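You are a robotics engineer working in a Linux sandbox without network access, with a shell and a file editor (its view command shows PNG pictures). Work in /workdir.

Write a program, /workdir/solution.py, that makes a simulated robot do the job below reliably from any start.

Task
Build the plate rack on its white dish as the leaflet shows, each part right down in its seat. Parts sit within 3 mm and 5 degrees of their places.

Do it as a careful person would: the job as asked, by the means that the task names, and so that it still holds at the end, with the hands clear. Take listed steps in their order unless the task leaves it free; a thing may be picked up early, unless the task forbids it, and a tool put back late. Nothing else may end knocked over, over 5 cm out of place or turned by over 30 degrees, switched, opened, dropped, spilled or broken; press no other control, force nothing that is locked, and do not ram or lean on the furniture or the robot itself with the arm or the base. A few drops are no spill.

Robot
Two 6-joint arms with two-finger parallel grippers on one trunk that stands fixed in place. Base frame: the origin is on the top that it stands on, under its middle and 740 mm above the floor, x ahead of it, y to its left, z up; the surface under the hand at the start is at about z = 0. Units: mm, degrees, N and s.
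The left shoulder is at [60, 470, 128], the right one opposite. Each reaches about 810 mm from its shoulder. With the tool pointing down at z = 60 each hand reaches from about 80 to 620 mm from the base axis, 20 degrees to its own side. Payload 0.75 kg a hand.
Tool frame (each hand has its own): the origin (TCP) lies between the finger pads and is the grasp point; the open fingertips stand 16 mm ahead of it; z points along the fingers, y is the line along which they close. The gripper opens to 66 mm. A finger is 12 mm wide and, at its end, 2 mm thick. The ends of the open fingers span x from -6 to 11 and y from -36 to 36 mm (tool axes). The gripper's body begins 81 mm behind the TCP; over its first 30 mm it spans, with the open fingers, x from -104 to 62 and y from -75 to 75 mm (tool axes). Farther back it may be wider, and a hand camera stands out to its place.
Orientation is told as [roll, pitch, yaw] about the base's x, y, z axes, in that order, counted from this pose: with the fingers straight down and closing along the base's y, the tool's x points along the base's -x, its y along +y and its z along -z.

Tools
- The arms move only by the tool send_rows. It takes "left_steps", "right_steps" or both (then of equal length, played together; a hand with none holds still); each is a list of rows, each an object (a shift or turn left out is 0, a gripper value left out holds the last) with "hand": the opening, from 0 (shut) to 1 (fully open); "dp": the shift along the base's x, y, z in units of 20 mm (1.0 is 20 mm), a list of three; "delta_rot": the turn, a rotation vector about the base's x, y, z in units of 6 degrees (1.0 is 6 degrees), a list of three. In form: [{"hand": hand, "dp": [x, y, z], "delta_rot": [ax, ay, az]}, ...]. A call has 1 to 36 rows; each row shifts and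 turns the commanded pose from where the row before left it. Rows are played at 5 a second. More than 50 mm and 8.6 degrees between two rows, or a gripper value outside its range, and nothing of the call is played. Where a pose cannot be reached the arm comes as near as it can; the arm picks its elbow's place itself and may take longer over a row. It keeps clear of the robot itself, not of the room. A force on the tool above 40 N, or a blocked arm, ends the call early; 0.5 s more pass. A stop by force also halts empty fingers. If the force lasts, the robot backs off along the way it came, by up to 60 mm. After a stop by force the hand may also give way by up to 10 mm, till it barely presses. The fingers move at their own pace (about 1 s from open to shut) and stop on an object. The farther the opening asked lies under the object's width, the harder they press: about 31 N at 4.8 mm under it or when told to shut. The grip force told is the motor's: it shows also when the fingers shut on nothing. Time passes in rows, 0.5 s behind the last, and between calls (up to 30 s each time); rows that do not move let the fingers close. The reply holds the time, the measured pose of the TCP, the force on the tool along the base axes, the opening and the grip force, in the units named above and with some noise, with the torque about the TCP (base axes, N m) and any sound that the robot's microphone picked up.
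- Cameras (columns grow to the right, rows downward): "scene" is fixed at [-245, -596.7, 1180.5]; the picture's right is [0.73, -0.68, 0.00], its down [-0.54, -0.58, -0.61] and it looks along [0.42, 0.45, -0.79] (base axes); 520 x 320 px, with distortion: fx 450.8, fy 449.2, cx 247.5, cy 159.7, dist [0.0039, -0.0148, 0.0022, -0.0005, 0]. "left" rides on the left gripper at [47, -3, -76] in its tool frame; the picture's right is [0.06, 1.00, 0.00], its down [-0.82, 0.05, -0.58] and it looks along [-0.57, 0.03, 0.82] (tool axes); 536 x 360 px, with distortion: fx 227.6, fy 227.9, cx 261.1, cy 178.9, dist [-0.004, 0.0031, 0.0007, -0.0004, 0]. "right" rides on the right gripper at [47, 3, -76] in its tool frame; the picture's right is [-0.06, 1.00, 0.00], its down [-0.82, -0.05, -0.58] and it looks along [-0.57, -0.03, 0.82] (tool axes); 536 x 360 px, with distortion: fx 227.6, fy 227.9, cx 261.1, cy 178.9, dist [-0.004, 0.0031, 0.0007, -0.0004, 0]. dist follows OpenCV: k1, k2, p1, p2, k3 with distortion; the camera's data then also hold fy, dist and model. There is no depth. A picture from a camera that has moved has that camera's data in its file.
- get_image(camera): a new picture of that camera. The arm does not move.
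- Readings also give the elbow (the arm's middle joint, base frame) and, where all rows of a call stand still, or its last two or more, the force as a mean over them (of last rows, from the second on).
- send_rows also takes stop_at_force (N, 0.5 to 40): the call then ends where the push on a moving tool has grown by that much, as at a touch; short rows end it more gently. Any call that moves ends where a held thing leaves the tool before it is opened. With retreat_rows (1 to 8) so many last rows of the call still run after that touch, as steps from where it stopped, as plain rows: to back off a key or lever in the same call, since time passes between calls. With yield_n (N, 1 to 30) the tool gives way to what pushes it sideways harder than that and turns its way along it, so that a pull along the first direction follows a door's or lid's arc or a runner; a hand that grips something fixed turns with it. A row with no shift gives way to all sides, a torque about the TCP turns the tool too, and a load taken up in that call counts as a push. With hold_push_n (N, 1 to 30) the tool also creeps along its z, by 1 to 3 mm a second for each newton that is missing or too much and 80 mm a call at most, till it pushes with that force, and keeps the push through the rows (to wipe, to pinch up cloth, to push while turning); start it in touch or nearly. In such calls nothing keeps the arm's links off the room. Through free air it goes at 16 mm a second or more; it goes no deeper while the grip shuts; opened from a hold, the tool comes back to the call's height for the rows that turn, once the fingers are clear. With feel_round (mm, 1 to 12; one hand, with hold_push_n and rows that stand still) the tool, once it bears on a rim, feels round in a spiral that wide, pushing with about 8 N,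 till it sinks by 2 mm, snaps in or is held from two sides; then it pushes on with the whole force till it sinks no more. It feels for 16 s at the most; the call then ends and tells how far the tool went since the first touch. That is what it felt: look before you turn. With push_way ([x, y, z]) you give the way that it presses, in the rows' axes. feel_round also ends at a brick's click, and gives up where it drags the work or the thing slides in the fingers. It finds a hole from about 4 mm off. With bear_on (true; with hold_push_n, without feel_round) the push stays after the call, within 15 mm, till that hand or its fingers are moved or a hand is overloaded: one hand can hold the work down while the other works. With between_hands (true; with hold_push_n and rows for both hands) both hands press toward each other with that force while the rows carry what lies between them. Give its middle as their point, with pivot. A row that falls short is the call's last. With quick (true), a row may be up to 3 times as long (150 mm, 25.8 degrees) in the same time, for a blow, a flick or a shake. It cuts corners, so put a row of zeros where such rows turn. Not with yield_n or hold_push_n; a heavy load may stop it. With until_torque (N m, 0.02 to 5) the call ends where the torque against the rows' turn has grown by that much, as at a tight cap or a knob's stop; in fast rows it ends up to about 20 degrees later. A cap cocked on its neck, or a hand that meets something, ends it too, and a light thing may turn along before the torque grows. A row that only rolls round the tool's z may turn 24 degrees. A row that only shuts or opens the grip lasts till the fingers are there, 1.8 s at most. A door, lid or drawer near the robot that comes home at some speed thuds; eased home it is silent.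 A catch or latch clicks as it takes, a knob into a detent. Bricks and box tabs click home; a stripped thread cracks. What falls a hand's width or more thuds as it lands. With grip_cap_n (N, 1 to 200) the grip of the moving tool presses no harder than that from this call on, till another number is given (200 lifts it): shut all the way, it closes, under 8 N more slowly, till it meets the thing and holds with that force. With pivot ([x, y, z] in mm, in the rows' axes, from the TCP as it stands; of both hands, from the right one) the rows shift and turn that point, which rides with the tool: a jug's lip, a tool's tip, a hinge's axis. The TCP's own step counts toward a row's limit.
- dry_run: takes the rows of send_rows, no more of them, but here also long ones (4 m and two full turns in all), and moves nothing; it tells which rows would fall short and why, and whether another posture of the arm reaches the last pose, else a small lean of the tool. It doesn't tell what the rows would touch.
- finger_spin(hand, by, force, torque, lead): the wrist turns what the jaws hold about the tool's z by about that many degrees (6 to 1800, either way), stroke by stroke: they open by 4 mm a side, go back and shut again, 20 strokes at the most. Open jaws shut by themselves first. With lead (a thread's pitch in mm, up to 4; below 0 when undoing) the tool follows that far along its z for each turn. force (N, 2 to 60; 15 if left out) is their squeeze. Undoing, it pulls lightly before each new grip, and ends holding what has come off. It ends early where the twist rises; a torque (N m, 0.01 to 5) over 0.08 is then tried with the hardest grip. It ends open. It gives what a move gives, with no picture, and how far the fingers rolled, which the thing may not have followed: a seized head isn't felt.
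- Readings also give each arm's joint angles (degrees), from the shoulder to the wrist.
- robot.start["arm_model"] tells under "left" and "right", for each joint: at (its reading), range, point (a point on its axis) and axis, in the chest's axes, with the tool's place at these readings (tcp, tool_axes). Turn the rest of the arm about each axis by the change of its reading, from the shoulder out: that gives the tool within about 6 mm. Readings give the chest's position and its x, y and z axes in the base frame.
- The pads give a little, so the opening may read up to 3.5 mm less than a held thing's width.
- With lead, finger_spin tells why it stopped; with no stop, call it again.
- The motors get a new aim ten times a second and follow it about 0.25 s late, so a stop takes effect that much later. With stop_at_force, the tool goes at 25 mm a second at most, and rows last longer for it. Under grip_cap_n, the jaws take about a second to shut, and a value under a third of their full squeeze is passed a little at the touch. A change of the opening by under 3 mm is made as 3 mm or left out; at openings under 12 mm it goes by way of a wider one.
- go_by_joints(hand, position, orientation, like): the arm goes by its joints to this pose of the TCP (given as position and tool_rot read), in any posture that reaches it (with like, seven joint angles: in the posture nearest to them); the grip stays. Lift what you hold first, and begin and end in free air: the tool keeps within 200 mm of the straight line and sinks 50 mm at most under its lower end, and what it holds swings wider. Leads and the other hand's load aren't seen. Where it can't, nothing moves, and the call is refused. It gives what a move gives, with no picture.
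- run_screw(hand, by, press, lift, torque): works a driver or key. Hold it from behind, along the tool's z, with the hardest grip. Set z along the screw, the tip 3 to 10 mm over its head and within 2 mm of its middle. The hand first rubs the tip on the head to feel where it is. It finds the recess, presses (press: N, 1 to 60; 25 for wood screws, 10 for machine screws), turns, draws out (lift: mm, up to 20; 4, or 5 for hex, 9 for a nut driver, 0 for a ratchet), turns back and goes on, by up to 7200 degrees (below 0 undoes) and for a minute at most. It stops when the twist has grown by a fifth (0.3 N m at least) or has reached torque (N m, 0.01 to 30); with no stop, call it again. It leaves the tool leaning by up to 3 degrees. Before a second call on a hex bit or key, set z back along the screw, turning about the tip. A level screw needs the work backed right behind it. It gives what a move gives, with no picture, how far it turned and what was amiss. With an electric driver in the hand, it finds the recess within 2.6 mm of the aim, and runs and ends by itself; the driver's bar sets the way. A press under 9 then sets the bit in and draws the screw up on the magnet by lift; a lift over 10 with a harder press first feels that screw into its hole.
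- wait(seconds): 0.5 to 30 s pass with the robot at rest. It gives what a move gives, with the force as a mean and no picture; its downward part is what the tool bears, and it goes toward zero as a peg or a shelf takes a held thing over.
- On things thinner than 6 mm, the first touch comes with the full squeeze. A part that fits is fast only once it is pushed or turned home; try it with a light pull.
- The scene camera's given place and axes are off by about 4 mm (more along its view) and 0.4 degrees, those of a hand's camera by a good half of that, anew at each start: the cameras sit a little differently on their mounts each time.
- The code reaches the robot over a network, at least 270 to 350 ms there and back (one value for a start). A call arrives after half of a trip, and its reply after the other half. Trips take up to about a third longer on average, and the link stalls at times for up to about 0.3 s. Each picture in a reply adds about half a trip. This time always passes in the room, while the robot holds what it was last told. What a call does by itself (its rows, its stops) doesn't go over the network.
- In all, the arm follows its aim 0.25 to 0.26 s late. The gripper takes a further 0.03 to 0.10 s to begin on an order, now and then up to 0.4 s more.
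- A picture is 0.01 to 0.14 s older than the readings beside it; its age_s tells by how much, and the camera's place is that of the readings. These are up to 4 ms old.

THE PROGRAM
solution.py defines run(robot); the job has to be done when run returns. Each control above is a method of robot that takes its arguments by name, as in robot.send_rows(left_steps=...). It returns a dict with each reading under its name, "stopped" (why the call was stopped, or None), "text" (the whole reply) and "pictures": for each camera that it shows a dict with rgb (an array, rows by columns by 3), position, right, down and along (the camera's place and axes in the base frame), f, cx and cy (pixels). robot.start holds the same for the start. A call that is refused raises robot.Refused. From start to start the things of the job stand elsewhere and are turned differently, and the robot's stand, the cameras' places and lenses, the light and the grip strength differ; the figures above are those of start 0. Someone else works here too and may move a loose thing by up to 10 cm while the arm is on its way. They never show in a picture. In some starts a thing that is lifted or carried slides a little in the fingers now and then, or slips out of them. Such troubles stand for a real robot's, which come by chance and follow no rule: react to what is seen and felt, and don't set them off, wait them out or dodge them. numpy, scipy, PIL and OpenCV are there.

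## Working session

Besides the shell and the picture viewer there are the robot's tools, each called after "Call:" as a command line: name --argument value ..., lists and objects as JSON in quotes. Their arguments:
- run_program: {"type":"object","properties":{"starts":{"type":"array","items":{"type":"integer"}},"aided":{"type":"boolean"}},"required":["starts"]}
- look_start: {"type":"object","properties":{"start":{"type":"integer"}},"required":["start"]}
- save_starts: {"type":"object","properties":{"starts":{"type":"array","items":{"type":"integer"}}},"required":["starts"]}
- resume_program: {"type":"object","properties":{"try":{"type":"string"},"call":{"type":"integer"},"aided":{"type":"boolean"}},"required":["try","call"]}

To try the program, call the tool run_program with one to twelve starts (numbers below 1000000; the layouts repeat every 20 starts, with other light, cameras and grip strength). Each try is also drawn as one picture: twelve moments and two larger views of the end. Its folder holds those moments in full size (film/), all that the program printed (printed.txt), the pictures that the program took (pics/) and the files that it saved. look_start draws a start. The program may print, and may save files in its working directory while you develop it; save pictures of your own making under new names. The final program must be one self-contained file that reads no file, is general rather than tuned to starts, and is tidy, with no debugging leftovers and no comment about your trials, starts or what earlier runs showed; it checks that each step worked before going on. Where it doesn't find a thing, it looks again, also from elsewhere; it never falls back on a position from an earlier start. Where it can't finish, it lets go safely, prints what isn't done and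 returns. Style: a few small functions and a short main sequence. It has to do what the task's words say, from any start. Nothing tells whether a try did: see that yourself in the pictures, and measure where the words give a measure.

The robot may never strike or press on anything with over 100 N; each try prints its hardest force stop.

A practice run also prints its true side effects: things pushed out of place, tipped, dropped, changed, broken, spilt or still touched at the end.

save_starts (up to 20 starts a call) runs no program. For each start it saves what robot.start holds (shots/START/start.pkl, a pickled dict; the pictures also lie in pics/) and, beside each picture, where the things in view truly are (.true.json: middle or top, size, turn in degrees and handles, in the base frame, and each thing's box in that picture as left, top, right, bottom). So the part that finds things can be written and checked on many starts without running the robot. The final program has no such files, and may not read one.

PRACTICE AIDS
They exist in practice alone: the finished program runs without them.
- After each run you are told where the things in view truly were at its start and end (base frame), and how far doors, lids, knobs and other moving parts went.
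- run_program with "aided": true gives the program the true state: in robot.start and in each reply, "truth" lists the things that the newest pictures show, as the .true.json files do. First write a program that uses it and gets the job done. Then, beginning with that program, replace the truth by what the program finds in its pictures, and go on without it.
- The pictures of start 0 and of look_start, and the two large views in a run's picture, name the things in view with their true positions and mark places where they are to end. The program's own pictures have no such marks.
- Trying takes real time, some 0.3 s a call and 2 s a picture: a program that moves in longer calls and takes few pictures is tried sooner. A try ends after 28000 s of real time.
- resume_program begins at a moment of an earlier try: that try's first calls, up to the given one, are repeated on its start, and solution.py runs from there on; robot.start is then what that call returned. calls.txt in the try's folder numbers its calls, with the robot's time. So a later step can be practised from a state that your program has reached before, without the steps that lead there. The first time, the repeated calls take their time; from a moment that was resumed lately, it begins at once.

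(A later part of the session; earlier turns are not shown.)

```bash
cd /workdir; cat src/a_geometry.py src/b_shapes.py
```

```text
"""Builds the plate rack on its dish in the leaflet's order: bars, rails, hoops, pegs, cup, divider.

Every thing has an edge model that is matched in the hand cameras' pictures.  One Kalman filter holds
the poses of all things together with the errors of both arms, so each picture both places the things
and calibrates the arm that took it.  Units are mm and radians, unless a name says degrees.
"""
from itertools import product

import cv2
import numpy as np
from scipy.spatial.transform import Rotation

AXES = np.eye(3)
BOARD_TOP = 16.0
RANDOM = np.random.default_rng(0)


class Trouble(Exception):
    """A step did not work; the text says what was seen or felt."""


# ---------------------------------------------------------------- poses

def pose(position, rotation=AXES):
    T = np.eye(4)
    T[:3, :3], T[:3, 3] = rotation, position
    return T


def at(x=0, y=0, z=0, roll=0, pitch=0, yaw=0):
    """A pose from a position and three angles in degrees."""
    return pose((x, y, z), Rotation.from_euler("xyz", [roll, pitch, yaw], degrees=True).as_matrix())


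def pointing_down(*args, **kwargs):
    """A tool pose, with the angles counted from fingers straight down."""
    return at(*args, **kwargs) @ at(pitch=180)


def framed(position, axes):
    """A pose from three axes that are only nearly square."""
    u, _, vt = np.linalg.svd(np.transpose(axes))
    return pose(position, u @ vt)


def inv(T):
    return pose(-T[:3, :3].T @ T[:3, 3], T[:3, :3].T)


def apply(T, points):
    return points @ T[:3, :3].T + T[:3, 3]


def raised(T, height):
    return pose((0, 0, height)) @ T


def pose_of(twist):
    return pose(twist[:3], cv2.Rodrigues(np.array(twist[3:], float))[0])


def twist_of(T):
    return np.r_[T[:3, 3], Rotation.from_matrix(T[:3, :3]).as_rotvec()]


def step_between(a, b):
    """The shift and the turn, both in base axes, that lead from pose a to pose b."""
    return twist_of(pose(b[:3, 3] - a[:3, 3], b[:3, :3] @ a[:3, :3].T))


def stepped(T, step):
    return pose(T[:3, 3] + step[:3], pose_of(step)[:3, :3] @ T[:3, :3])


def adjoint(T):
    """The matrix that takes a twist from the frame T to the frame that T is given in."""
    (x, y, z), R = T[:3, 3], T[:3, :3]
    return np.block([[R, np.array([[0, -z, y], [z, 0, -x], [-y, x, 0]]) @ R], [0 * R, R]])


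def spread(mm, degrees, frame=np.eye(4)):
    """The covariance of a twist with these deviations along and about the axes of a frame."""
    root = adjoint(frame) * np.r_[np.ones(3) * mm, np.ones(3) * np.radians(degrees)]
    return root @ root.T


def unit(vectors):
    return vectors / (np.linalg.norm(vectors, axis=-1, keepdims=True) + 1e-12)


# ---------------------------------------------------------------- shapes

WOOD, TEAL, BLUE, WHITE, STEEL, HOLE = range(6)


def spaced(a, b, step):
    a, b = np.array(a, float), np.array(b, float)
    length = np.linalg.norm(b - a)
    count, margin = max(1, round(length / step)), min(1 / length, 0.4)
    return a + (margin + (1 - 2 * margin) * (np.arange(count) + 0.5) / count)[:, None] * (b - a)


def edge_rows(points, way, face_a, face_b, radius, colour):
    """Edge samples, one a row: point, direction, normals of its two faces, rod radius and colour."""
    vectors = [np.broadcast_to(v, points.shape) for v in (points, way, face_a, face_b)]
    return np.hstack(vectors + [np.tile([radius, colour], (len(points), 1))])


def box_edges(boxes, colour, steps=(4, 3, 4), above=-1.0):
    """The outer edges of a solid made of boxes (x0, x1, y0, y1, z0, z1)."""
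    boxes = np.reshape(boxes, (-1, 3, 2)).astype(float)
    rows = []
    for box, i, side_j, side_k in product(boxes, range(3), (0, 1), (0, 1)):
        j, k = (i + 1) % 3, (i + 2) % 3
        ends = np.zeros((2, 3))
        ends[:, i], ends[:, j], ends[:, k] = box[i], box[j, side_j], box[k, side_k]
        points, a, b = spaced(*ends, steps[i]), AXES[j] * (2 * side_j - 1), AXES[k] * (2 * side_k - 1)
        buried = np.min([box_distance(points + 0.1 * way, boxes) for way in (a + b, a - b, b - a)], axis=0) == 0
        rows.append(edge_rows(points[~buried & (points[:, 2] > above)], AXES[i], a, b, 0, colour))
    return np.vstack(rows)


def rod_edges(path, radius, colour, step=4.0, sides=(1, -1)):
    return np.vstack([edge_rows(spaced(a, b, step), side * unit(np.subtract(b, a)), 0, 0, radius, colour)
                      for a, b in zip(path, path[1:]) for side in sides])


def ring_edges(centre, radius, colour, count=12):
    angles = (np.arange(count) + 0.5) * 2 * np.pi / count
    out = np.c_[np.cos(angles), np.sin(angles), 0 * angles]
    return edge_rows(centre + radius * out, np.cross(AXES[2], out), AXES[2],
                     -out if colour == HOLE else out, 0, colour)


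def box_distance(points, boxes):
    """How far each point lies from the nearest box."""
    outside = np.maximum(boxes[:, :, 0] - points[:, None], points[:, None] - boxes[:, :, 1])
    return np.linalg.norm(np.maximum(outside, 0), axis=2).min(axis=1)


def walls(x, y, thickness, z0, z1, shift=0.0):
    """Four boxes round an opening of half sizes x and y, shifted along y."""
    X, y0, y1 = x + thickness, shift - y, shift + y
    return [(-X, X, y0 - thickness, y0, z0, z1), (-X, X, y1, y1 + thickness, z0, z1),
            (-X, -x, y0, y1, z0, z1), (x, X, y0, y1, z0, z1)]


class Shape:
    """Edges to match in pictures, and boxes that hide what is behind them; the origin is under the middle."""

    def __init__(self, edges, boxes):
        self.edges = np.vstack(edges)
        self.boxes = np.reshape(boxes, (-1, 3, 2)).astype(float)
        self.size = self.boxes[:, :, 1].max(axis=0) - self.boxes[:, :, 0].min(axis=0)

    def with_parts(self, shape, places):
        """The look of a stand with its parts in it."""
        edges = [shape.edges[::2] + np.r_[T[:3, 3], np.zeros(11)] for T in places]
        boxes = [shape.boxes + T[:3, 3:] for T in places]
        return Shape([self.edges] + edges, np.vstack([self.boxes] + boxes))


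DISH_FLOOR, BAR_FRAMES, CUP_FRAME = 6.0, (-61.0, 139.0), -133.2
BAR_NOTCH, BAR_HOLE, RAIL_NOTCH, RAIL_HOLES = 46.0, 80.0, 100.0, np.arange(-75.0, 76, 30)


def dish_shape():
    frames = [box for y in BAR_FRAMES for box in walls(96.3, 9.75, 3.74, DISH_FLOOR, 14, y)]
    frames += walls(66, 28.85, 3.74, DISH_FLOOR, 14, CUP_FRAME)
    return Shape([box_edges(frames, BLUE, (5, 1.7, 4), DISH_FLOOR + 1.5)], frames + walls(102.4, 171, 8.6, 0, 13.8))


def beam_shape(x, y, whole, notched, notch, gap, holes, radius):
    """A wooden beam: one layer of it is whole, the other has two notches, and its top has holes."""
    spans = [(-x, -notch - gap), (gap - notch, notch - gap), (notch + gap, x)]
    boxes = [(-x, x, -y, y, *whole)] + [(*span, -y, y, *notched) for span in spans]
    return Shape([box_edges(boxes, WOOD)] + [ring_edges(hole, radius, HOLE) for hole in holes], boxes)


def hoop_shape():
    half = [(36 + 10 * np.sin(a), 0, 86 + 10 * np.cos(a)) for a in np.radians([0, 30, 60, 90])] + [(46, 0, 0)]
    path = [(-x, y, z) for x, y, z in half[::-1]] + half
    legs = [(x - 2.7, x + 2.7, -2.7, 2.7, 0, 93) for x in (-46, 46)]
    return Shape([rod_edges(path, 3, STEEL)], legs + [(-46, 46, -2.7, 2.7, 93.3, 98.7)])


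def cup_shape():
    sides = walls(62.25, 25.25, 2.75, 0, 85)
    ribs = [(x - 1.75, x + 1.75, y - 2.25, y + 2.25, 0, 82.9) for x in (-4.5, 4.5) for y in (-23, 23)]
    return Shape([box_edges(sides, TEAL), box_edges(ribs, TEAL, (1.5,) * 3, 82.7)], sides + ribs)


def block_shape(colour, *boxes):
    return Shape([box_edges(boxes, colour)], boxes)


SHAPES = {
    "dish": dish_shape(),
    "bar": beam_shape(95, 9, (0, 25.4), (25.4, 40), BAR_NOTCH, 8.36, [(x, 0, 39.3) for x in (-80, 80)], 5.1),
    "rail": beam_shape(125, 8, (10.3, 36), (0, 10.3), RAIL_NOTCH, 9.6, [(x, 0, 34.4) for x in RAIL_HOLES], 3.45),
    "hoop": hoop_shape(),
    "peg": Shape([rod_edges([(0, 0, 0), (0, 0, 110)], 5, TEAL), ring_edges((0, 0, 110), 5, TEAL)],
                 [(-4.3, 4.3, -4.3, 4.3, 0, 110)]),
    "cup": cup_shape(),
    "divider": block_shape(WHITE, (-24.5, 24.5, -2, 2, 0, 100)),
    "hoop stand": block_shape(WOOD, (-54.2, -37.8, -107, 107, 0, 31), (37.8, 54.2, -107, 107, 0, 31)),
    "peg stand": block_shape(WOOD, (-95, 95, -10, 10, 0, 31)),
    "divider stand": block_shape(WOOD, (-31, 31, -8.9, 8.9, 0, 19.8)),
}
STANDS = {"hoop stand": ("hoop", [at(0, y, 4) for y in range(-90, 91, 36)]),
          "peg stand": ("peg", [at(x, 0, 4) for x in range(-72, 73, 48)]),
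          "divider stand": ("divider", [at()])}


def finger_hulls(opening):
    """The corners of the two fingers and their knuckles in the tool frame."""
    back = [(-27, 6.5, -54), (-27, 25, -54), (19, 19, -35)]
    finger = back + [(7.5, 0, 17), (-2.5, 0, 17), (7.5, 2, 17), (19, 4, -35)]
    knuckle = back + [(26.7, 5, -47), (26.4, 23, -45), (27, 25, -50), (24, 24.5, -57), (18, 26, -67), (18, 6, -67)]
    return [np.add(hull, (0, opening / 2, 0)) * (1, side, 1) for hull in (finger, knuckle) for side in (1, -1)]


def hand_boxes(opening):
    """Boxes that hold the fingers, the gripper's body and its camera, in the tool frame."""
    slices = [(-6, 11, 4, 11, 17), (-7, 11, 6, 5, 11), (-9, 12, 8, -1, 5), (-11, 13, 10, -8, -1),
              (-15, 16, 14, -20, -8), (-20, 19, 19, -35, -20), (-30, 28, 26, -81, -35)]
    fingers = [(x0, x1, *sorted([side * opening / 2, side * (opening / 2 + thick)]), z0, z1)
               for x0, x1, thick, z0, z1 in slices for side in (1, -1)]
    return np.reshape(fingers + [(-104, 62, -75, 75, -240, -81), (30, 72, -25, 25, -120, -66)], (-1, 3, 2))
```

```bash
cd /workdir; cat src/c_vision.py src/d_arm.py
```

```text
# ---------------------------------------------------------------- pictures

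def soft(x, width):
    return 1 / (1 + np.exp(-np.clip(x / width, -30, 30)))


def white_of(rgb):
    """The colour of a picture's brightest tenth."""
    colours = cv2.GaussianBlur(rgb, (0, 0), 2).reshape(-1, 3).astype(np.float32)
    level = colours.min(axis=1)
    return np.median(colours[level >= np.percentile(level, 90)], axis=0)


def colour_maps(image):
    """For each colour of edge, how well each pixel of a white-balanced picture fits it."""
    red, green, blue = np.moveaxis(image, 2, 0)
    wood = soft(green - blue - 0.72 * (red - green), 0.006) * soft(red - blue - 0.25 * green - 0.03, 0.012)
    teal = soft(0.74 * green - red - 0.01, 0.012)
    frame = soft(blue - 1.06 * red - 0.01, 0.012) * (1 - teal) * soft(blue - 0.2, 0.03)
    neutral = soft(0.15 * green + 0.015 - abs(red - blue), 0.012) * (1 - teal)
    white = soft(image.min(axis=2) - 0.42, 0.05) * (1 - wood)
    steel = 0.55 + 0.45 * neutral * soft(green - 0.25, 0.04)
    return np.array([wood, teal, frame, white, steel, wood], np.float32)


def contrast(step, level):
    """From 0 to 1: how clear an edge is that has this step of colour at this brightness."""
    return step ** 2 / (step ** 2 + (0.07 * (level + 0.25)) ** 2) * (0.6 + 0.4 * step / (step + 0.15))


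class View:
    """A hand camera's picture, with the arm's joint readings at that moment."""

    def __init__(self, picture, arm):
        self.lens, self.arm, self.q = picture, arm, arm.q
        self.image = cv2.GaussianBlur(picture["rgb"].astype(np.float32), (0, 0), 0.5) / arm.white
        self.colours = colour_maps(self.image)
        self.free = np.pad(np.ones(np.subtract(self.image.shape[:2], 6), np.uint8), 3)
        self.free = self.free_of([apply(inv(arm.mount()), hull) for hull in finger_hulls(arm.opening)], 6)

    def camera(self):
        return self.arm.tool(self.q) @ self.arm.mount()

    def pixels(self, points):
        lens, depth = self.lens, np.maximum(points[..., 2], 3)
        a, b = np.clip(points[..., 0] / depth, -20, 20), np.clip(points[..., 1] / depth, -20, 20)
        (k1, k2, p1, p2, _), r = lens["dist"], np.minimum(a * a + b * b, 3)
        bulge = 1 + k1 * r + k2 * r * r
        return np.stack([(a * (bulge + 2 * (p1 * b + p2 * a)) + p2 * r) * lens["f"] + lens["cx"],
                         (b * (bulge + 2 * (p1 * b + p2 * a)) + p1 * r) * lens["fy"] + lens["cy"]], axis=-1)

    def cells(self, pixels):
        """The row and column of each pixel, kept within the picture."""
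        cells = np.clip(pixels.round().astype(int), 0, np.subtract(self.free.shape[::-1], 1))
        return cells[..., 1], cells[..., 0]

    def free_of(self, hulls, margin):
        """The mask of usable pixels without those near these convex solids (camera frame)."""
        covered = np.zeros_like(self.free)
        for hull in hulls:
            cv2.fillConvexPoly(covered, cv2.convexHull(self.pixels(hull).round().astype(np.int32)), 1)
        return self.free * (1 - cv2.dilate(covered, np.ones((2 * margin + 1,) * 2, np.uint8)))


def outline(edges, T):
    """Edge samples at one or many poses in the camera frame: points, outward normals, facing?, crease?"""
    point, way, a, b = (edges[:, i:i + 3] @ np.swapaxes(T[..., :3, :3], -1, -2) for i in (0, 3, 6, 9))
    point = point + T[..., None, :3, 3]
    ray, radius = unit(point), edges[:, 12]
    normal = np.cross(way, ray)
    seen_a, seen_b = -(a * ray).sum(-1), -(b * ray).sum(-1)
    apart = 400 * np.linalg.norm(normal, axis=-1) / np.linalg.norm(point, axis=-1)
    facing = ((np.maximum(seen_a, seen_b) > 0.05) | (radius > 0)) & (apart > 0.2 + np.arange(len(edges)) * 0.618 % 0.8)
    normal = unit(normal) * np.where((normal * (a + b)).sum(-1, keepdims=True) < 0, -1, 1)
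    return point + normal * radius[:, None], normal, facing, np.minimum(seen_a, seen_b) > 0.03


def hidden(points, boxes, T, grow):
    """Which points (camera frame) lie behind the boxes of a thing at pose T."""
    eye, rays = inv(T)[:3, 3], (points @ T[:3, :3] + 1e-9)[:, None]
    t0, t1 = (boxes[:, :, 0] - grow - eye) / rays, (boxes[:, :, 1] + grow - eye) / rays
    enter, leave = np.minimum(t0, t1).max(axis=2), np.maximum(t0, t1).min(axis=2)
    end = 1 - (1 + 3 * max(grow, 0)) / np.linalg.norm(rays, axis=2)
    return ((enter < leave) & (enter > 0) & (enter < end)).any(axis=1)


def visible_edges(view, shape, T, others):
    """A shape's unhidden samples: pixels, normals, crease?, colours, and their pixel shifts per twist."""
    points, normals, facing, crease = outline(shape.edges, T)
    pixels = view.pixels(points)
    keep = np.flatnonzero(facing & (points[:, 2] > 20) & (view.free[view.cells(pixels)] > 0))
    for boxes, place, grow in [(shape.boxes, T, -0.3)] + [(other.boxes, place, 0.3) for other, place in others]:
        if len(keep):
            keep = keep[~hidden(points[keep], boxes, place, grow)]
    points, normals = points[keep], unit(normals[keep, :2])
    slope = np.c_[normals, -(normals * points[:, :2]).sum(1) / points[:, 2]] * view.lens["f"] / points[:, 2:]
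    slope = slope @ T[:3, :3]
    shifts = np.c_[slope, np.cross(apply(inv(T), points), slope)]
    return pixels[keep], normals, crease[keep], shape.edges[keep, 13].astype(int), shifts


def edges_across(view, pixels, normals, crease, colours, reach):
    """Along each sample's normal, in half pixels: the offsets of picture edges and how well they suit it."""
    offsets = np.arange(-reach - 2, reach + 2.1, 0.5)

    def profile(image, aside=0):
        spots = (pixels + aside * normals[:, ::-1] * (-1, 1))[:, None] + offsets[:, None] * normals[:, None]
        return cv2.remap(image, spots.astype(np.float32), None, cv2.INTER_LINEAR, borderMode=cv2.BORDER_REPLICATE)

    shade = sum(profile(view.image, aside) for aside in (-1, 0, 1)) / 3
    change = shade[:, 2:] - shade[:, :-2]
    step = cv2.GaussianBlur(np.linalg.norm(change, axis=2), (3, 1), 0)
    before, step, after = step[:, 2:-4], step[:, 3:-3], step[:, 4:-2]
    fits = sum(profile(view.colours[c]) * (colours == c)[:, None] for c in set(colours))
    inner, outer = fits[:, 1:-7], fits[:, 7:-1]
    suits = np.where(crease[:, None], np.maximum(inner, outer) * (0.3 + 0.7 * np.minimum(inner, outer)),
                     inner * (1 - 0.4 * outer))
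    suits = np.where((colours == HOLE)[:, None], inner * (change[:, 3:-3].sum(axis=2) < 0), suits)
    suits = suits * ((step > before) & (step >= after)) * profile(view.free)[:, 4:-4]
    fine = 0.25 * np.clip((before - after) / np.minimum(before - 2 * step + after, -1e-6), -1, 1)
    return offsets[4:-4] + fine, suits * contrast(step, shade[:, 4:-4].mean(axis=2))


def met_edges(suits, moves, blur):
    """For each row of pixel moves, one for each sample: how many samples then lie on an edge that suits them."""
    table = cv2.GaussianBlur(cv2.dilate(suits.astype(np.float32), np.ones((1, int(2 * blur) | 1))), (0, 1), blur)
    columns = np.clip((2 * moves).round().astype(int) + table.shape[1] // 2, 0, table.shape[1] - 1)
    return table[np.arange(len(table)), columns].sum(axis=1)


def coarse_twist(shifts, root, suits, reach):
    """A random search within the covariance root @ root.T for the twist that meets the most edges."""
    some = RANDOM.permutation(len(shifts))[:300]
    modes = root @ np.linalg.svd(shifts[some] @ root, full_matrices=False)[2][:8].T
    tries = RANDOM.normal(size=(100 * reach, modes.shape[1]))
    for width in (0.4, 0.25, 0.15, 0.1):
        scores = met_edges(suits[some], tries @ (shifts[some] @ modes).T, reach / 5) - 0.5 * (tries ** 2).sum(axis=1)
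        best = tries[np.argsort(-scores)[:25]]
        tries = np.vstack([best, np.repeat(best, reach, 0) + width * RANDOM.normal(size=(25 * reach, len(best.T)))])
    return modes @ best[0]


def neighbouring_twist(twist, origin, prior, information, shifts, suits, reach):
    """The best twist along the ways that change each of its numbers at the least cost, to leave a wrong edge."""
    ways = np.linalg.inv(np.linalg.inv(prior) + information)
    ways /= np.percentile(np.abs(shifts @ ways), 98, axis=0) + 1e-9
    tries = twist + (np.arange(-reach, reach + 1)[:, None, None] * ways.T).reshape(-1, len(twist))
    scores = met_edges(suits, (tries - origin) @ shifts.T, 1.5)
    return tries[np.argmax(scores - 0.25 * (tries @ np.linalg.inv(prior) * tries).sum(axis=1))]


def fine_twist(twist, prior, shifts, offsets, suits, widths):
    """Draws the samples to the edges near them; gives the twist, the information on it and each sample's score."""
    for width in widths:
        votes = suits * np.exp(-0.5 * ((offsets - (shifts @ twist)[:, None]) / width) ** 2)
        weights = 1 / (votes.sum(axis=1) + 0.15)
        information = shifts.T @ (shifts * (weights * votes.sum(axis=1))[:, None])
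        pull = shifts.T @ (weights * (votes * offsets).sum(axis=1))
        twist = prior @ np.linalg.solve(np.eye(len(prior)) + information @ prior, pull)
    return twist, information, votes.max(axis=1)


def grade(scores, shifts):
    """How well samples match: their mean, but less if those that fix the length- or crosswise place don't."""
    if len(scores) < 10:
        return 0.0
    share = unit(shifts[:, :3])[:, :2] ** 2
    return min(scores.mean(), 1.5 * ((scores @ share + 0.8) / (share.sum(axis=0) + 2)).min())


def match(view, group, prior, others):
    """Fits (shape, pose in the camera frame) pairs to a picture, starting from a joint covariance.

    Gives their twists, the information that the picture holds on these, and each one's grade and sample count.
    """
    twist, root, reach = np.zeros(len(prior)), np.linalg.cholesky(prior), None
    while reach != 3:
        placed = [(shape, T @ pose_of(part)) for (shape, T), part in zip(group, twist.reshape(-1, 6))]
        found = [visible_edges(view, *placed[k], placed[:k] + placed[k + 1:] + others) for k in range(len(group))]
        owner = np.concatenate([np.full(len(edges[0]), k) for k, edges in enumerate(found)])
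        if len(owner) < 6:
            return 0 * twist, 0 * prior, np.zeros(len(group)), np.zeros(len(group))
        *samples, own_shifts = map(np.concatenate, zip(*found))
        shifts = (np.eye(len(group))[owner][:, :, None] * own_shifts[:, None]).reshape(len(owner), -1)
        doubt = np.percentile(np.linalg.norm(shifts @ root, axis=1), 90)
        reach = int(np.clip(4 * doubt + 1, 12, 36)) if reach is None else 12 if reach > 12 else 3
        (offsets, suits), origin = edges_across(view, *samples, reach), twist
        data = prior, shifts, offsets + (shifts @ origin)[:, None], suits
        if reach > 3:
            twist = twist + coarse_twist(shifts, root * min(1.5, reach / (3 * doubt)), suits, reach)
            twist, information, _ = fine_twist(twist, *data, (2.5, 2, 1.5))
            for _ in range(3):
                twist = neighbouring_twist(twist, origin, prior, information, shifts, suits, 10)
                twist, information, _ = fine_twist(twist, *data, (1.5, 1.2))
    twist, information, scores = fine_twist(twist, *data, (1.5, 1.2, 1, 0.8, 0.8))
    grades = [grade(scores[owner == k], own_shifts[owner == k]) for k in range(len(group))]
    return twist, information, np.array(grades), np.bincount(owner, minlength=len(group))


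def edge_evidence(view, colour):
    """For twelve directions of the outward normal: is there an edge of this colour near each pixel?"""
    dx, dy = (cv2.Sobel(view.image, -1, *order) / 8 for order in ((1, 0), (0, 1)))
    xx, xy, yy = ((a * b) @ np.ones(3, np.float32) for a, b in ((dx, dx), (dx, dy), (dy, dy)))
    clear, doubled = contrast(0.8 * np.sqrt(xx + yy), view.image[..., 1]), np.arctan2(2 * xy, xx - yy)
    maps = []
    for angle in np.arange(12, dtype=np.float32) * np.float32(np.pi / 6):
        inner, outer = (np.roll(view.colours[colour], (round(k * np.sin(angle)), round(k * np.cos(angle))), (0, 1))
                        for k in (2, -2))
        maps.append(cv2.dilate(clear * (np.cos(doubled - 2 * angle) > 0.7) * inner * (1 - 0.4 * outer), None,
                               iterations=3))
    return maps


def coloured_poses(view, edges, layers, attitude, free):
    """Of all places and turns on the table near the camera, those that put these samples on their colours."""
    into_camera, reach = inv(view.camera()), np.linalg.norm(edges[:, :2], axis=1).max()
    spots = np.mgrid[100:620:5, -520:520:5, 0:1].reshape(3, -1).T @ into_camera[:3, :3].T
    middles = spots + apply(into_camera @ attitude, edges[:, :3].mean(axis=0))
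    rows, columns = view.cells(view.pixels(middles))
    spots = spots[(np.linalg.norm(middles, axis=1) < 450) & (rows > 0) & (rows < 300)
                  & (columns > 0) & (columns < free.shape[1] - 1)].astype(np.float32)
    turns = np.array([into_camera @ at(yaw=yaw) @ attitude for yaw in np.arange(0, 360, np.clip(300 / reach, 3, 6))])
    worth = free * np.where([cv2.dilate(layer, None, iterations=3) > 0.4 for layer in view.colours], 2, -3)
    turn, spot = np.indices((len(turns), len(spots))).reshape(2, -1)
    credit = np.zeros(len(turn), np.int16)
    for point, layer in zip(edges[:30, :3], layers):
        offsets = (turns @ np.r_[point, 1])[:, :3].astype(np.float32)
        credit += worth[layer][view.cells(view.pixels(offsets[turn] + spots[spot]))]
        keep = credit >= min(np.percentile(credit, 55 if len(credit) > 3000 else 0), credit.max() - 4)
        turn, spot, credit = turn[keep], spot[keep], credit[keep]
    keep = np.argsort(-credit)[:2000]
    poses = turns[turn[keep]]
    poses[:, :3, 3] += spots[spot[keep]]
    return poses


def likely_poses(view, shape, attitude, free, count=3):
    """Scans a picture for a shape that rests in this attitude; gives the best (score, pose) pairs."""
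    edges = RANDOM.permutation(shape.edges[shape.edges[:, 13] != HOLE])[:160]
    colours, layer = np.unique(edges[:, 13].astype(int), return_inverse=True)
    telling = edges[np.argsort(edges[:, 13] == STEEL, kind="stable")]
    poses = coloured_poses(view, telling, telling[:, 13].astype(int), attitude, free)
    evidence = np.array([edge_evidence(view, colour) for colour in colours])
    points, normals, facing, _ = outline(edges, poses)
    cells = view.cells(view.pixels(points))
    direction = np.round(np.arctan2(normals[..., 1], normals[..., 0]) * 6 / np.pi).astype(int) % 12
    scores = (facing * free[cells] * (evidence[(layer, direction) + cells] - 0.25)).sum(axis=1) / facing.sum(axis=1)
    best, middles = [], points.mean(axis=1)
    for _ in range(count):
        k = scores.argmax()
        best.append((scores[k], view.camera() @ poses[k]))
        scores[np.linalg.norm(middles - middles[k], axis=1) < 15] = -1
    return best


# ---------------------------------------------------------------- arms

JOINTS = [0, 1, 3, 4, 5, 6]
FULL_OPENING = 66.0
BASE, OFFSET, SAG, GAIN, DRIFT, MOUNT = range(6)
ARM_DOUBT = np.array([[6, 6, 4, *np.radians([1.0, 1.0, 1.5])],
                      np.radians([2.5] * 6),
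                      np.radians([0, 0.4, 0.6, 0.8, 0.8, 0]),
                      [0.01] * 6,
                      [0.8, 0.8, 0.8, *np.radians([0.2] * 3)],
                      [2, 2, 2, *np.radians([0.3] * 3)]])
DEAD_BAND = np.radians([0.16, 0.28, 0.45, 0.13, 0.2, 0.13])
DEAD_BAND_PER_LOAD, GIVE_PER_LOAD = np.radians([[0, 0.07, 0, 0, 0, 0], [0, 0.14, 0.09, 0.8, 0, 0]])


def eased(count):
    """Fractions of a way that starts and ends gently."""
    return (1 - np.cos(np.arange(1, count + 1) * np.pi / count)) / 2


class Arm:
    """One arm: its readings, a model of where its tool truly is, and moves that allow for joint friction."""

    def __init__(self, robot, side, slot):
        start, self.robot, self.side, self.slot = robot.start, robot, side, slot
        model, chest = start["arm_model"][side], framed(start["chest position"], start["chest axes"])
        self.zero, self.limits = (np.radians(model[key])[JOINTS] for key in ("at", "range"))
        self.hinges = apply(chest, np.array(model["point"])[JOINTS])
        self.axes = unit(np.array(model["axis"])[JOINTS] @ chest[:3, :3].T)
        self.home = chest @ framed(model["tcp"], model["tool_axes"])
        self.error, self.load, self.held = np.zeros((6, 6)), 0.0, None
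        self.read(start)
        self.way, self.last_seen_from = np.zeros(6), self.chain(self.q)[0]
        self.command = self.aim(self.q)
        self.camera_place = inv(self.last_seen_from) @ self.camera_of(start["pictures"][side])
        self.white = white_of(start["pictures"][side]["rgb"])

    @staticmethod
    def camera_of(picture):
        return framed(picture["position"], [picture[axis] for axis in ("right", "down", "along")])

    def read(self, reply):
        told = pointing_down(*reply[self.side + "_position"], *reply[self.side + "_tool_rot"])
        self.q = self.invert(self.chain, told, np.radians(reply[self.side + "_joint angles"])[JOINTS])[0]
        self.opening = reply[self.side + "_opening"]

    def chain(self, q):
        """The tool's pose at these joint angles and the twist of each joint, as a column."""
        T, axes, hinges = np.eye(4), [], []
        for axis, hinge, angle in zip(self.axes, self.hinges, q - self.zero):
            axes.append(T[:3, :3] @ axis)
            hinges.append(apply(T, hinge))
            turn = cv2.Rodrigues(axis * angle)[0]
            T = T @ pose(hinge - turn @ hinge, turn)
        return T @ self.home, np.c_[np.cross(hinges, axes), axes].T, hinges

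    def weight_torques(self, q):
        """What the links' weight and the load put on each joint, in N m."""
        T, twists, hinges = self.chain(q)
        masses = [(0.8, (hinges[1] + hinges[2]) / 2, 2), (0.8, (hinges[2] + hinges[4]) / 2, 3),
                  (0.9, apply(T, -110 * AXES[2]), 6), (self.load, T[:3, 3], 6)]
        return sum(-9.81e-3 * kg * (twists[2] + twists[3] * y - twists[4] * x) * (np.arange(6) < joints)
                   for kg, (x, y, _), joints in masses)

    def true_chain(self, q):
        """Like chain, with the arm's errors as far as they are known."""
        error, foot = self.error, pose(self.hinges[0])
        T, twists, _ = self.chain(q + error[OFFSET] + error[SAG] * self.weight_torques(q)
                                  + error[GAIN] * (q - self.zero))
        stand = foot @ pose_of(error[BASE]) @ inv(foot)
        return stand @ T @ pose_of(error[DRIFT]), adjoint(stand) @ twists

    def tool(self, q=None):
        return self.true_chain(self.q if q is None else q)[0]

    def mount(self):
        return self.camera_place @ pose_of(self.error[MOUNT])

    def twists(self, q, size, camera=False):
        """How the tool, or its camera, moves with each number of the filter's state."""
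        T, joints = self.true_chain(q)
        matrix = np.zeros((6, size))
        matrix[:, self.slot] = np.hstack([adjoint(pose(self.hinges[0])), joints, joints * self.weight_torques(q),
                                          joints * (q - self.zero), adjoint(T), adjoint(T @ self.mount()) * camera])
        return matrix

    def correct(self, change):
        self.error += change.reshape(6, 6)

    @staticmethod
    def invert(chain, goal, q):
        """Joint angles near q that bring the tool to the goal, and whether they get it there."""
        weight = np.array([1, 1, 1, 200, 200, 200])
        for _ in range(25):
            T, twists = chain(q)[:2]
            miss = step_between(T, goal) * weight
            if np.linalg.norm(miss) < 0.01:
                return q, True
            slope = adjoint(pose(-T[:3, 3])) @ twists * weight[:, None]
            step = np.linalg.solve(slope.T @ slope + 4 * np.eye(6), slope.T @ miss)
            q = (q + step * min(1, 0.5 / np.abs(step).max()) + np.pi) % (2 * np.pi) - np.pi
        return q, False

    def solve(self, goal, margin=3):
        """The readings at which the tool truly is at the goal, or None if that is not well within reach."""
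        x, y, _ = apply(goal, -200 * AXES[2]) - self.hinges[1]
        waist = -np.arctan2(y, x)
        seed = np.array([waist, 0.2, 1.3, 0, 1.5, 0])
        seed[5] = np.arctan2(*(inv(goal) @ self.chain(seed)[0])[1::-1, 0])
        q, there = self.invert(self.true_chain, goal, seed)
        room = np.minimum(q - self.limits[:, 0], self.limits[:, 1] - q) - np.radians([0, 0, 22, 0, 0, 0])
        return q if there and np.degrees(room.min()) > margin else None

    def picture(self):
        picture = self.robot.get_image(camera=self.side)["pictures"][self.side]
        self.q = self.invert(self.chain, self.camera_of(picture) @ inv(self.camera_place), self.q)[0]
        return View(picture, self)

    def send(self, rows, **options):
        """Plays rows; True if the robot stopped them, which puts its commanded pose where the tool is."""
        for first in range(0, len(rows), 36):
            reply = self.robot.send_rows(**{self.side + "_steps": rows[first:first + 36]}, **options)
            self.read(reply)
            if options: LOG('send', options, [l for l in reply['text'].splitlines() if 'went' in l], reply[self.side+'_ft_force'])
            if reply["stopped"]:
                self.command, self.way = self.chain(self.q)[0], np.zeros(6)
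                return True
        return False

    def aim(self, q):
        """The pose to command for these readings, allowing for the arm's sag and each joint's friction."""
        load = self.weight_torques(q)
        return self.chain(q - GIVE_PER_LOAD * load + self.way * (DEAD_BAND + DEAD_BAND_PER_LOAD * abs(load)))[0]

    def follow(self, path, free=True):
        """Plays joint readings, one a row; if the tool ends in free air, its miss is allowed for from now on."""
        rows = []
        for before, q in zip([self.q] + path, path):
            self.way = np.clip(self.way + np.clip((q - before) / np.radians(0.04), -0.6, 0.6), -1, 1)
            last, self.command = self.command, self.aim(q)
            step = step_between(last, self.command) / np.repeat([20, np.radians(6)], 3)
            count = int(max(np.linalg.norm(step[:3]) / 2.4, np.linalg.norm(step[3:]) / 1.4)) + 1
            rows += [{"dp": (step[:3] / count).tolist(), "delta_rot": (step[3:] / count).tolist()}] * count
        if self.send(rows):
            raise Trouble(f"the {self.side} arm was stopped on its way")
        if free:
            self.command = stepped(self.command, 0.6 * step_between(self.chain(path[-1])[0], self.chain(self.q)[0]))

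    def slide(self, goal, speed=8.0, free=True):
        """Moves the tool straight to the goal, at so many mm a row."""
        start, q, path = self.tool(), self.q, []
        step = step_between(start, goal)
        for part in eased(int(max(np.linalg.norm(step[:3]), 200 * np.linalg.norm(step[3:])) / speed) + 5):
            q, there = self.invert(self.true_chain, stepped(start, part * step), q)
            if not there:
                raise Trouble(f"the {self.side} arm cannot reach that far")
            path.append(q)
        self.follow(path, free)

    def settle(self, goal, points=np.zeros(3), within=1.0):
        """Slides again and again until these points of the tool frame are where the goal puts them."""
        for tries in range(7):
            miss = np.linalg.norm((apply(self.tool(), points) - apply(goal, points)) * (1, 1, 0.3), axis=-1).max()
            LOG('  settle', (apply(self.tool(), points) - apply(goal, points)).ravel())
            if miss < within + 0.2 * tries:
                return
            self.slide(goal)
        raise Trouble(f"the {self.side} arm stays {miss:.1f} mm off its aim")

    def feel_down(self):
        """Has the robot feel round for a hole under what it holds and press it in."""
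        if not self.send([{}] * 5, hold_push_n=9, push_way=[0, 0, -1], feel_round=2.5):
            self.send([{"dp": [0, 0, -0.07]}] * 25, stop_at_force=2)

    def set_opening(self, opening):
        if abs(opening - self.opening) > 1:
            self.send([{"hand": opening / FULL_OPENING}] * 2)

    def close(self):
        self.send([{"hand": 0.0}] * 3)
```

```bash
cd /workdir; cat src/e_scene.py src/f_moves.py
```

```text
# ---------------------------------------------------------------- what is known of the scene

GOOD_MATCH = 0.2
FIXTURES = ["dish", *STANDS]
DBG = []


class Thing:
    """A part or a fixture; its pose T is in the base frame, or in the tool frame of the arm that holds it."""

    def __init__(self, kind, slot):
        self.kind, self.shape, self.slot = kind, SHAPES[kind], slot
        self.T, self.holder, self.seat, self.lost = None, None, None, True
        self.hits, self.samples, self.matched = 0, 0, False

    def world(self):
        return self.holder.tool() @ self.T if self.holder else self.T

    def twists(self, size):
        """How the thing moves with each number of the filter's state."""
        matrix = self.holder.twists(self.holder.q, size) if self.holder else np.zeros((6, size))
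        matrix[:, self.slot] += adjoint(self.world())
        return matrix

    def doubt(self, mm, degrees):
        """The covariance of a slip between the fingers, or of a shift on the spot if the thing isn't held."""
        if not self.holder:
            return spread(mm, degrees, pose(self.shape.size * (0, 0, 0.5)))
        rolls = 1 if self.kind == "hoop" else 0.15
        return spread(mm * np.array([1, 0.1, 1]), degrees * np.array([rolls, 1, 0.15]), inv(self.T))

    def overlaps(self, shape, T):
        return (box_distance(apply(inv(self.world()) @ T, shape.edges[:, :3]), self.shape.boxes) < 2).mean() > 0.3

    def correct(self, change):
        if not self.lost:
            self.T = self.T @ pose_of(change)


class Scene:
    """The Kalman filter over both arms' errors and all things' poses."""

    def __init__(self, robot, kinds):
        self.arms = [Arm(robot, side, slice(36 * k, 36 * k + 36)) for k, side in enumerate(("left", "right"))]
        self.things = [Thing(kind, slice(72 + 6 * k, 78 + 6 * k)) for k, kind in enumerate(kinds)]
        self.size = 72 + 6 * len(kinds)
        self.cov = np.diag(np.r_[np.tile(ARM_DOUBT.ravel(), 2), np.ones(6 * len(kinds))] ** 2)

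    def of_kind(self, kind):
        return [thing for thing in self.things if thing.kind == kind]

    def known(self, *but):
        return [thing for thing in self.things if not thing.lost and thing not in but]

    def put(self, thing, T, doubt, moves_with=None, holder=None):
        """Gives a thing a new pose, whose error is that of something else (its twists) plus a doubt."""
        link = np.zeros((6, self.size)) if moves_with is None else adjoint(inv(T)) @ moves_with
        rows = link @ self.cov
        self.cov[thing.slot], self.cov[:, thing.slot] = rows, rows.T
        self.cov[thing.slot, thing.slot] = rows @ link.T + doubt
        thing.T, thing.holder, thing.lost, thing.hits = T, holder, False, 0

    def loosen(self, thing, doubt):
        self.cov[thing.slot, thing.slot] += doubt
        thing.hits = 0

    def drift(self, arm, keep, scale=1.0):
        """Lets the part of an arm's error that its model doesn't explain fade to this share, and adds a new one."""
        numbers = np.arange(self.size)[arm.slot].reshape(6, 6)[DRIFT]
        arm.error[DRIFT] *= keep
        self.cov[numbers] *= keep
        self.cov[:, numbers] *= keep
        self.cov[numbers, numbers] += (1 - keep ** 2) * (scale * ARM_DOUBT[DRIFT]) ** 2

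    def seen_moving(self, view, things):
        """How things seem to move in a view, each in its own frame, with each number of the state."""
        camera = view.arm.twists(view.q, self.size, camera=True)
        return np.vstack([adjoint(inv(thing.world())) @ (thing.twists(self.size) - camera) for thing in things])

    def fuse(self, H, prior, twist, information):
        """Spreads a fitted twist, which had this prior covariance, over the whole state."""
        gain = self.cov @ H.T
        change = gain @ np.linalg.solve(prior, twist)
        self.cov -= gain @ np.linalg.solve(np.eye(len(prior)) + information @ prior, information) @ gain.T
        self.cov = (self.cov + self.cov.T) / 2
        for member in self.arms + self.things:
            member.correct(change[member.slot])

    def placed(self, view, things):
        into_camera = inv(view.camera())
        return [(thing.shape, into_camera @ thing.world()) for thing in things]

    def samples_in(self, view, thing):
        return len(visible_edges(view, *self.placed(view, [thing])[0], self.placed(view, self.known(thing)))[0])

    def update(self, view, group, least=GOOD_MATCH):
        """Corrects the state by those of these things that match the picture; False if none does."""
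        if not group:
            return False
        H = self.seen_moving(view, group)
        prior = H @ self.cov @ H.T + np.kron(np.eye(len(group)), spread(0.12, 0.06))
        twist, information, grades, _ = match(view, self.placed(view, group), prior,
                                              self.placed(view, self.known(*group)))
        if grades.min() < least:
            return self.update(view, [thing for thing, value in zip(group, grades) if value >= least], least)
        self.fuse(H, prior, twist, information)
        for thing in group:
            thing.hits, thing.matched = thing.hits + 1, True
        return True

    def observe(self, view, things):
        """Takes in a picture: first the things that are well known, all together, then each of the others."""
        arm, told = view.arm, view.arm.chain(view.q)[0]
        way = np.linalg.norm(step_between(arm.last_seen_from, told) * (1, 1, 1, 200, 200, 200))
        arm.last_seen_from = told
        self.drift(arm, np.exp(-(way + 1) / 100))
        for thing in things:
            thing.matched, thing.samples = False, self.samples_in(view, thing)
        things = sorted([thing for thing in things if thing.samples >= 12], key=lambda thing: -thing.samples)
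        steady = [thing for thing in things if thing.hits >= 2 and not thing.holder]
        if not self.update(view, steady) and sum(thing.samples for thing in steady) > 100:
            self.drift(arm, 0, 4)
            self.update(view, steady, 1.3 * GOOD_MATCH)
        for thing in things:
            if thing not in steady:
                self.update(view, [thing])

    def detect(self, thing, views, attitudes):
        """Searches pictures for a thing wherever it may be, and enters it; True if it was found."""
        shape, others, guesses, best = thing.shape, self.known(thing), [], (25, None, None)
        if thing.kind in STANDS:
            shape = shape.with_parts(SHAPES[STANDS[thing.kind][0]], STANDS[thing.kind][1])
        for view in views:
            hulls = [apply(T, np.array(list(product(*box)))) for other, T in self.placed(view, others)
                     for box in other.boxes]
            free = view.free_of([hull for hull in hulls if hull[:, 2].min() > 20], 2)
            guesses += [(*guess, view) for attitude in attitudes for guess in likely_poses(view, shape, attitude, free)]

        def refined(T, view, degrees):
            prior = spread(4, degrees, pose((0, 0, 0), T[:3, :3].T))
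            twist, _, grades, counts = match(view, [(shape, inv(view.camera()) @ T)], prior, self.placed(view, others))
            return T @ pose_of(twist), (grades[0] - GOOD_MATCH) * counts[0]

        for s0, T, view in sorted(guesses, key=lambda guess: -guess[0])[:10]:
            T, merit = refined(T, view, (4, 4, 3))
            if merit > 0 and not any(other.overlaps(shape, T) for other in others):
                merit += sum(refined(T, other, 1.5)[1] for other in views if other is not view)
                best = max(best, (merit, T, view), key=lambda entry: entry[0])
                DBG.append((s0, merit, 0, 0, T, views.index(view)))
        if best[2]:
            self.adopt(thing, *best[1:], views)
        return best[2] is not None

    def adopt(self, thing, T, view, views):
        """Enters a thing that seems to be at T in one view, and refines its pose by all the views."""
        if thing.lost and thing.kind in FIXTURES:
            level = at(*T[:2, 3], BOARD_TOP, yaw=np.degrees(np.arctan2(T[1, 0], T[0, 0])))
            self.put(thing, level, spread((30, 30, 0.2), (0.03, 0.03, 8)))
        elif thing.lost:
            self.put(thing, T, spread(30, 10))
        H, noise = self.seen_moving(view, [thing]), spread(3, 1.5)
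        prior = H @ self.cov @ H.T
        self.fuse(H, prior, prior @ np.linalg.solve(prior + noise, twist_of(inv(thing.T) @ T)), np.linalg.inv(noise))
        for other in sorted(views, key=lambda other: (other is not view, -self.samples_in(other, thing))):
            self.observe(other, [thing])


# ---------------------------------------------------------------- moving about and looking

def furniture_points():
    """Points on the board and on the leaning leaflet, in the dish's frame."""
    board = np.mgrid[-120:201:10, -430:431:10, 0:1].reshape(3, -1).T
    y, z = np.mgrid[-210:221:10, -16:320:10].reshape(2, -1)
    return np.vstack([board, np.c_[229 + 0.6 * z, y, z]])


FURNITURE = furniture_points()
SOUGHT = ["dish", "hoop stand", "peg stand", "cup", "rail", "rail", "bar", "bar", "divider stand"]
PARKED = (200, 400, 280, 0, 10, 0)
LOOKOUTS = [(300, 100, 220, 0, 20, 0), (280, 320, 240, 0, 18, 0), (470, 320, 220, 0, 20, 0),
            (470, 160, 175, 0, 0, -90), (470, 400, 220, 0, 10, -90), (290, 420, 230, 0, 15, -90)]


def on_side(arm, x, y, z, roll, pitch, yaw):
    """A tool pose that is given for the left arm, mirrored for the right one."""
    side = 1 if arm.side == "left" else -1
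    return pointing_down(x, side * y, z, side * roll, pitch, side * yaw)


def obstacles(scene, *but):
    points = [apply(thing.T, thing.shape.edges[::2, :3]) for thing in scene.known(*but) if not thing.holder]
    points += [apply(dish.T, FURNITURE) for dish in scene.known() if dish.kind == "dish"]
    return np.vstack(points + [np.zeros((0, 3))])


def clearance(points, tool, opening, held=None):
    """How near the points come to the hand at this pose and to what it holds; 50 if all are farther off."""
    nearest = 50.0
    for T, boxes in [(tool, hand_boxes(opening))] + ([(tool @ held.T, held.shape.boxes)] if held else []):
        local = apply(inv(T), points)
        near = ((local > boxes[:, :, 0].min(axis=0) - 50) & (local < boxes[:, :, 1].max(axis=0) + 50)).all(axis=1)
        nearest = min(nearest, box_distance(local[near], boxes).min(initial=50))
    return nearest


def joint_path(arm, a, b):
    """Readings from a to b, one a row, at an easy pace."""
    step = step_between(arm.chain(a)[0], arm.chain(b)[0])
    rows = max(np.linalg.norm(step[:3]) / 24, np.degrees(np.linalg.norm(step[3:])) / 5,
               np.degrees(np.abs(b - a).max()) / 5)
    return [a + part * (b - a) for part in eased(int(rows) + 3)] if rows > 0.05 else [b]


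def highest(arm, T, height):
    """The readings for this pose raised to the height, or as near to that as the arm can go."""
    for lift in np.r_[np.arange(height - T[2, 3], 0, -15), 0]:
        q = arm.solve(raised(T, lift), margin=0)
        if q is not None:
            return q
    return None


def travel(scene, arm, goal, lowest=0):
    """Goes up, across and down to the goal, only as high as is needed to stay clear of everything."""
    start, end, points = arm.tool(), arm.solve(goal, margin=0), obstacles(scene)
    if end is None:
        raise Trouble(f"the {arm.side} arm cannot reach that place")
    best = (-1, [])
    for height in np.arange(max(lowest, min(start[2, 3], goal[2, 3])), 360, 20):
        up, over = highest(arm, start, height), highest(arm, goal, height)
        up = arm.q if up is None else up
        across = joint_path(arm, up, over)
        room = min(clearance(points, arm.tool(q), arm.opening, arm.held) for q in [up] + across)
        if room > best[0] + 1:
            best = (room, joint_path(arm, arm.q, up) + across + joint_path(arm, over, end))
        if room > 18:
            break
    if best[0] < 4:
        raise Trouble(f"no free way for the {arm.side} arm")
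    arm.follow(best[1])


def park(scene, arm):
    goal = on_side(arm, *PARKED)
    if np.linalg.norm(arm.tool()[:3, 3] - goal[:3, 3]) > 60:
        travel(scene, arm, goal, 200)


def take_turn(scene, arm):
    """Gets the other arm out of this one's way."""
    for other in scene.arms:
        if other is not arm:
            park(scene, other)


def view_from(scene, arm, lookout):
    take_turn(scene, arm)
    travel(scene, arm, on_side(arm, *lookout), 190)
    return arm.picture()


def survey(scene):
    """Finds the dish with each arm, then the stands with their parts, then the loose parts."""
    views = [view_from(scene, arm, lookout) for arm in scene.arms for lookout in LOOKOUTS]
    for arm in scene.arms:
        if not scene.detect(scene.things[0], [view for view in views if view.arm is arm], [at(z=BOARD_TOP)]):
            raise Trouble("the dish was not found")
    for thing in scene.things:
        if thing.lost and thing.kind in SOUGHT and scene.detect(thing, views, [at(z=BOARD_TOP)]):
            kind, places = STANDS.get(thing.kind, (None, []))
            for part, place in zip(scene.of_kind(kind), places):
                scene.put(part, thing.T @ place, spread((0.7, 0.7, 0.3), (2, 1, 0.5)), thing.twists(scene.size))
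    for view in views:
        scene.observe(view, [thing for thing in scene.known() if thing.kind not in SOUGHT])


def look(scene, arm, *needed):
    """Takes in a new picture; raises Trouble if one of the needed things isn't about where it should be."""
    view = arm.picture()
    scene.observe(view, scene.known())
    for thing in needed:
        if not thing.matched:
            scene.loosen(thing, thing.doubt(6, 7))
            if not scene.update(view, [thing], 1.2 * GOOD_MATCH):
                raise Trouble(f"the {thing.kind} is not seen where it should be")
    return view
```

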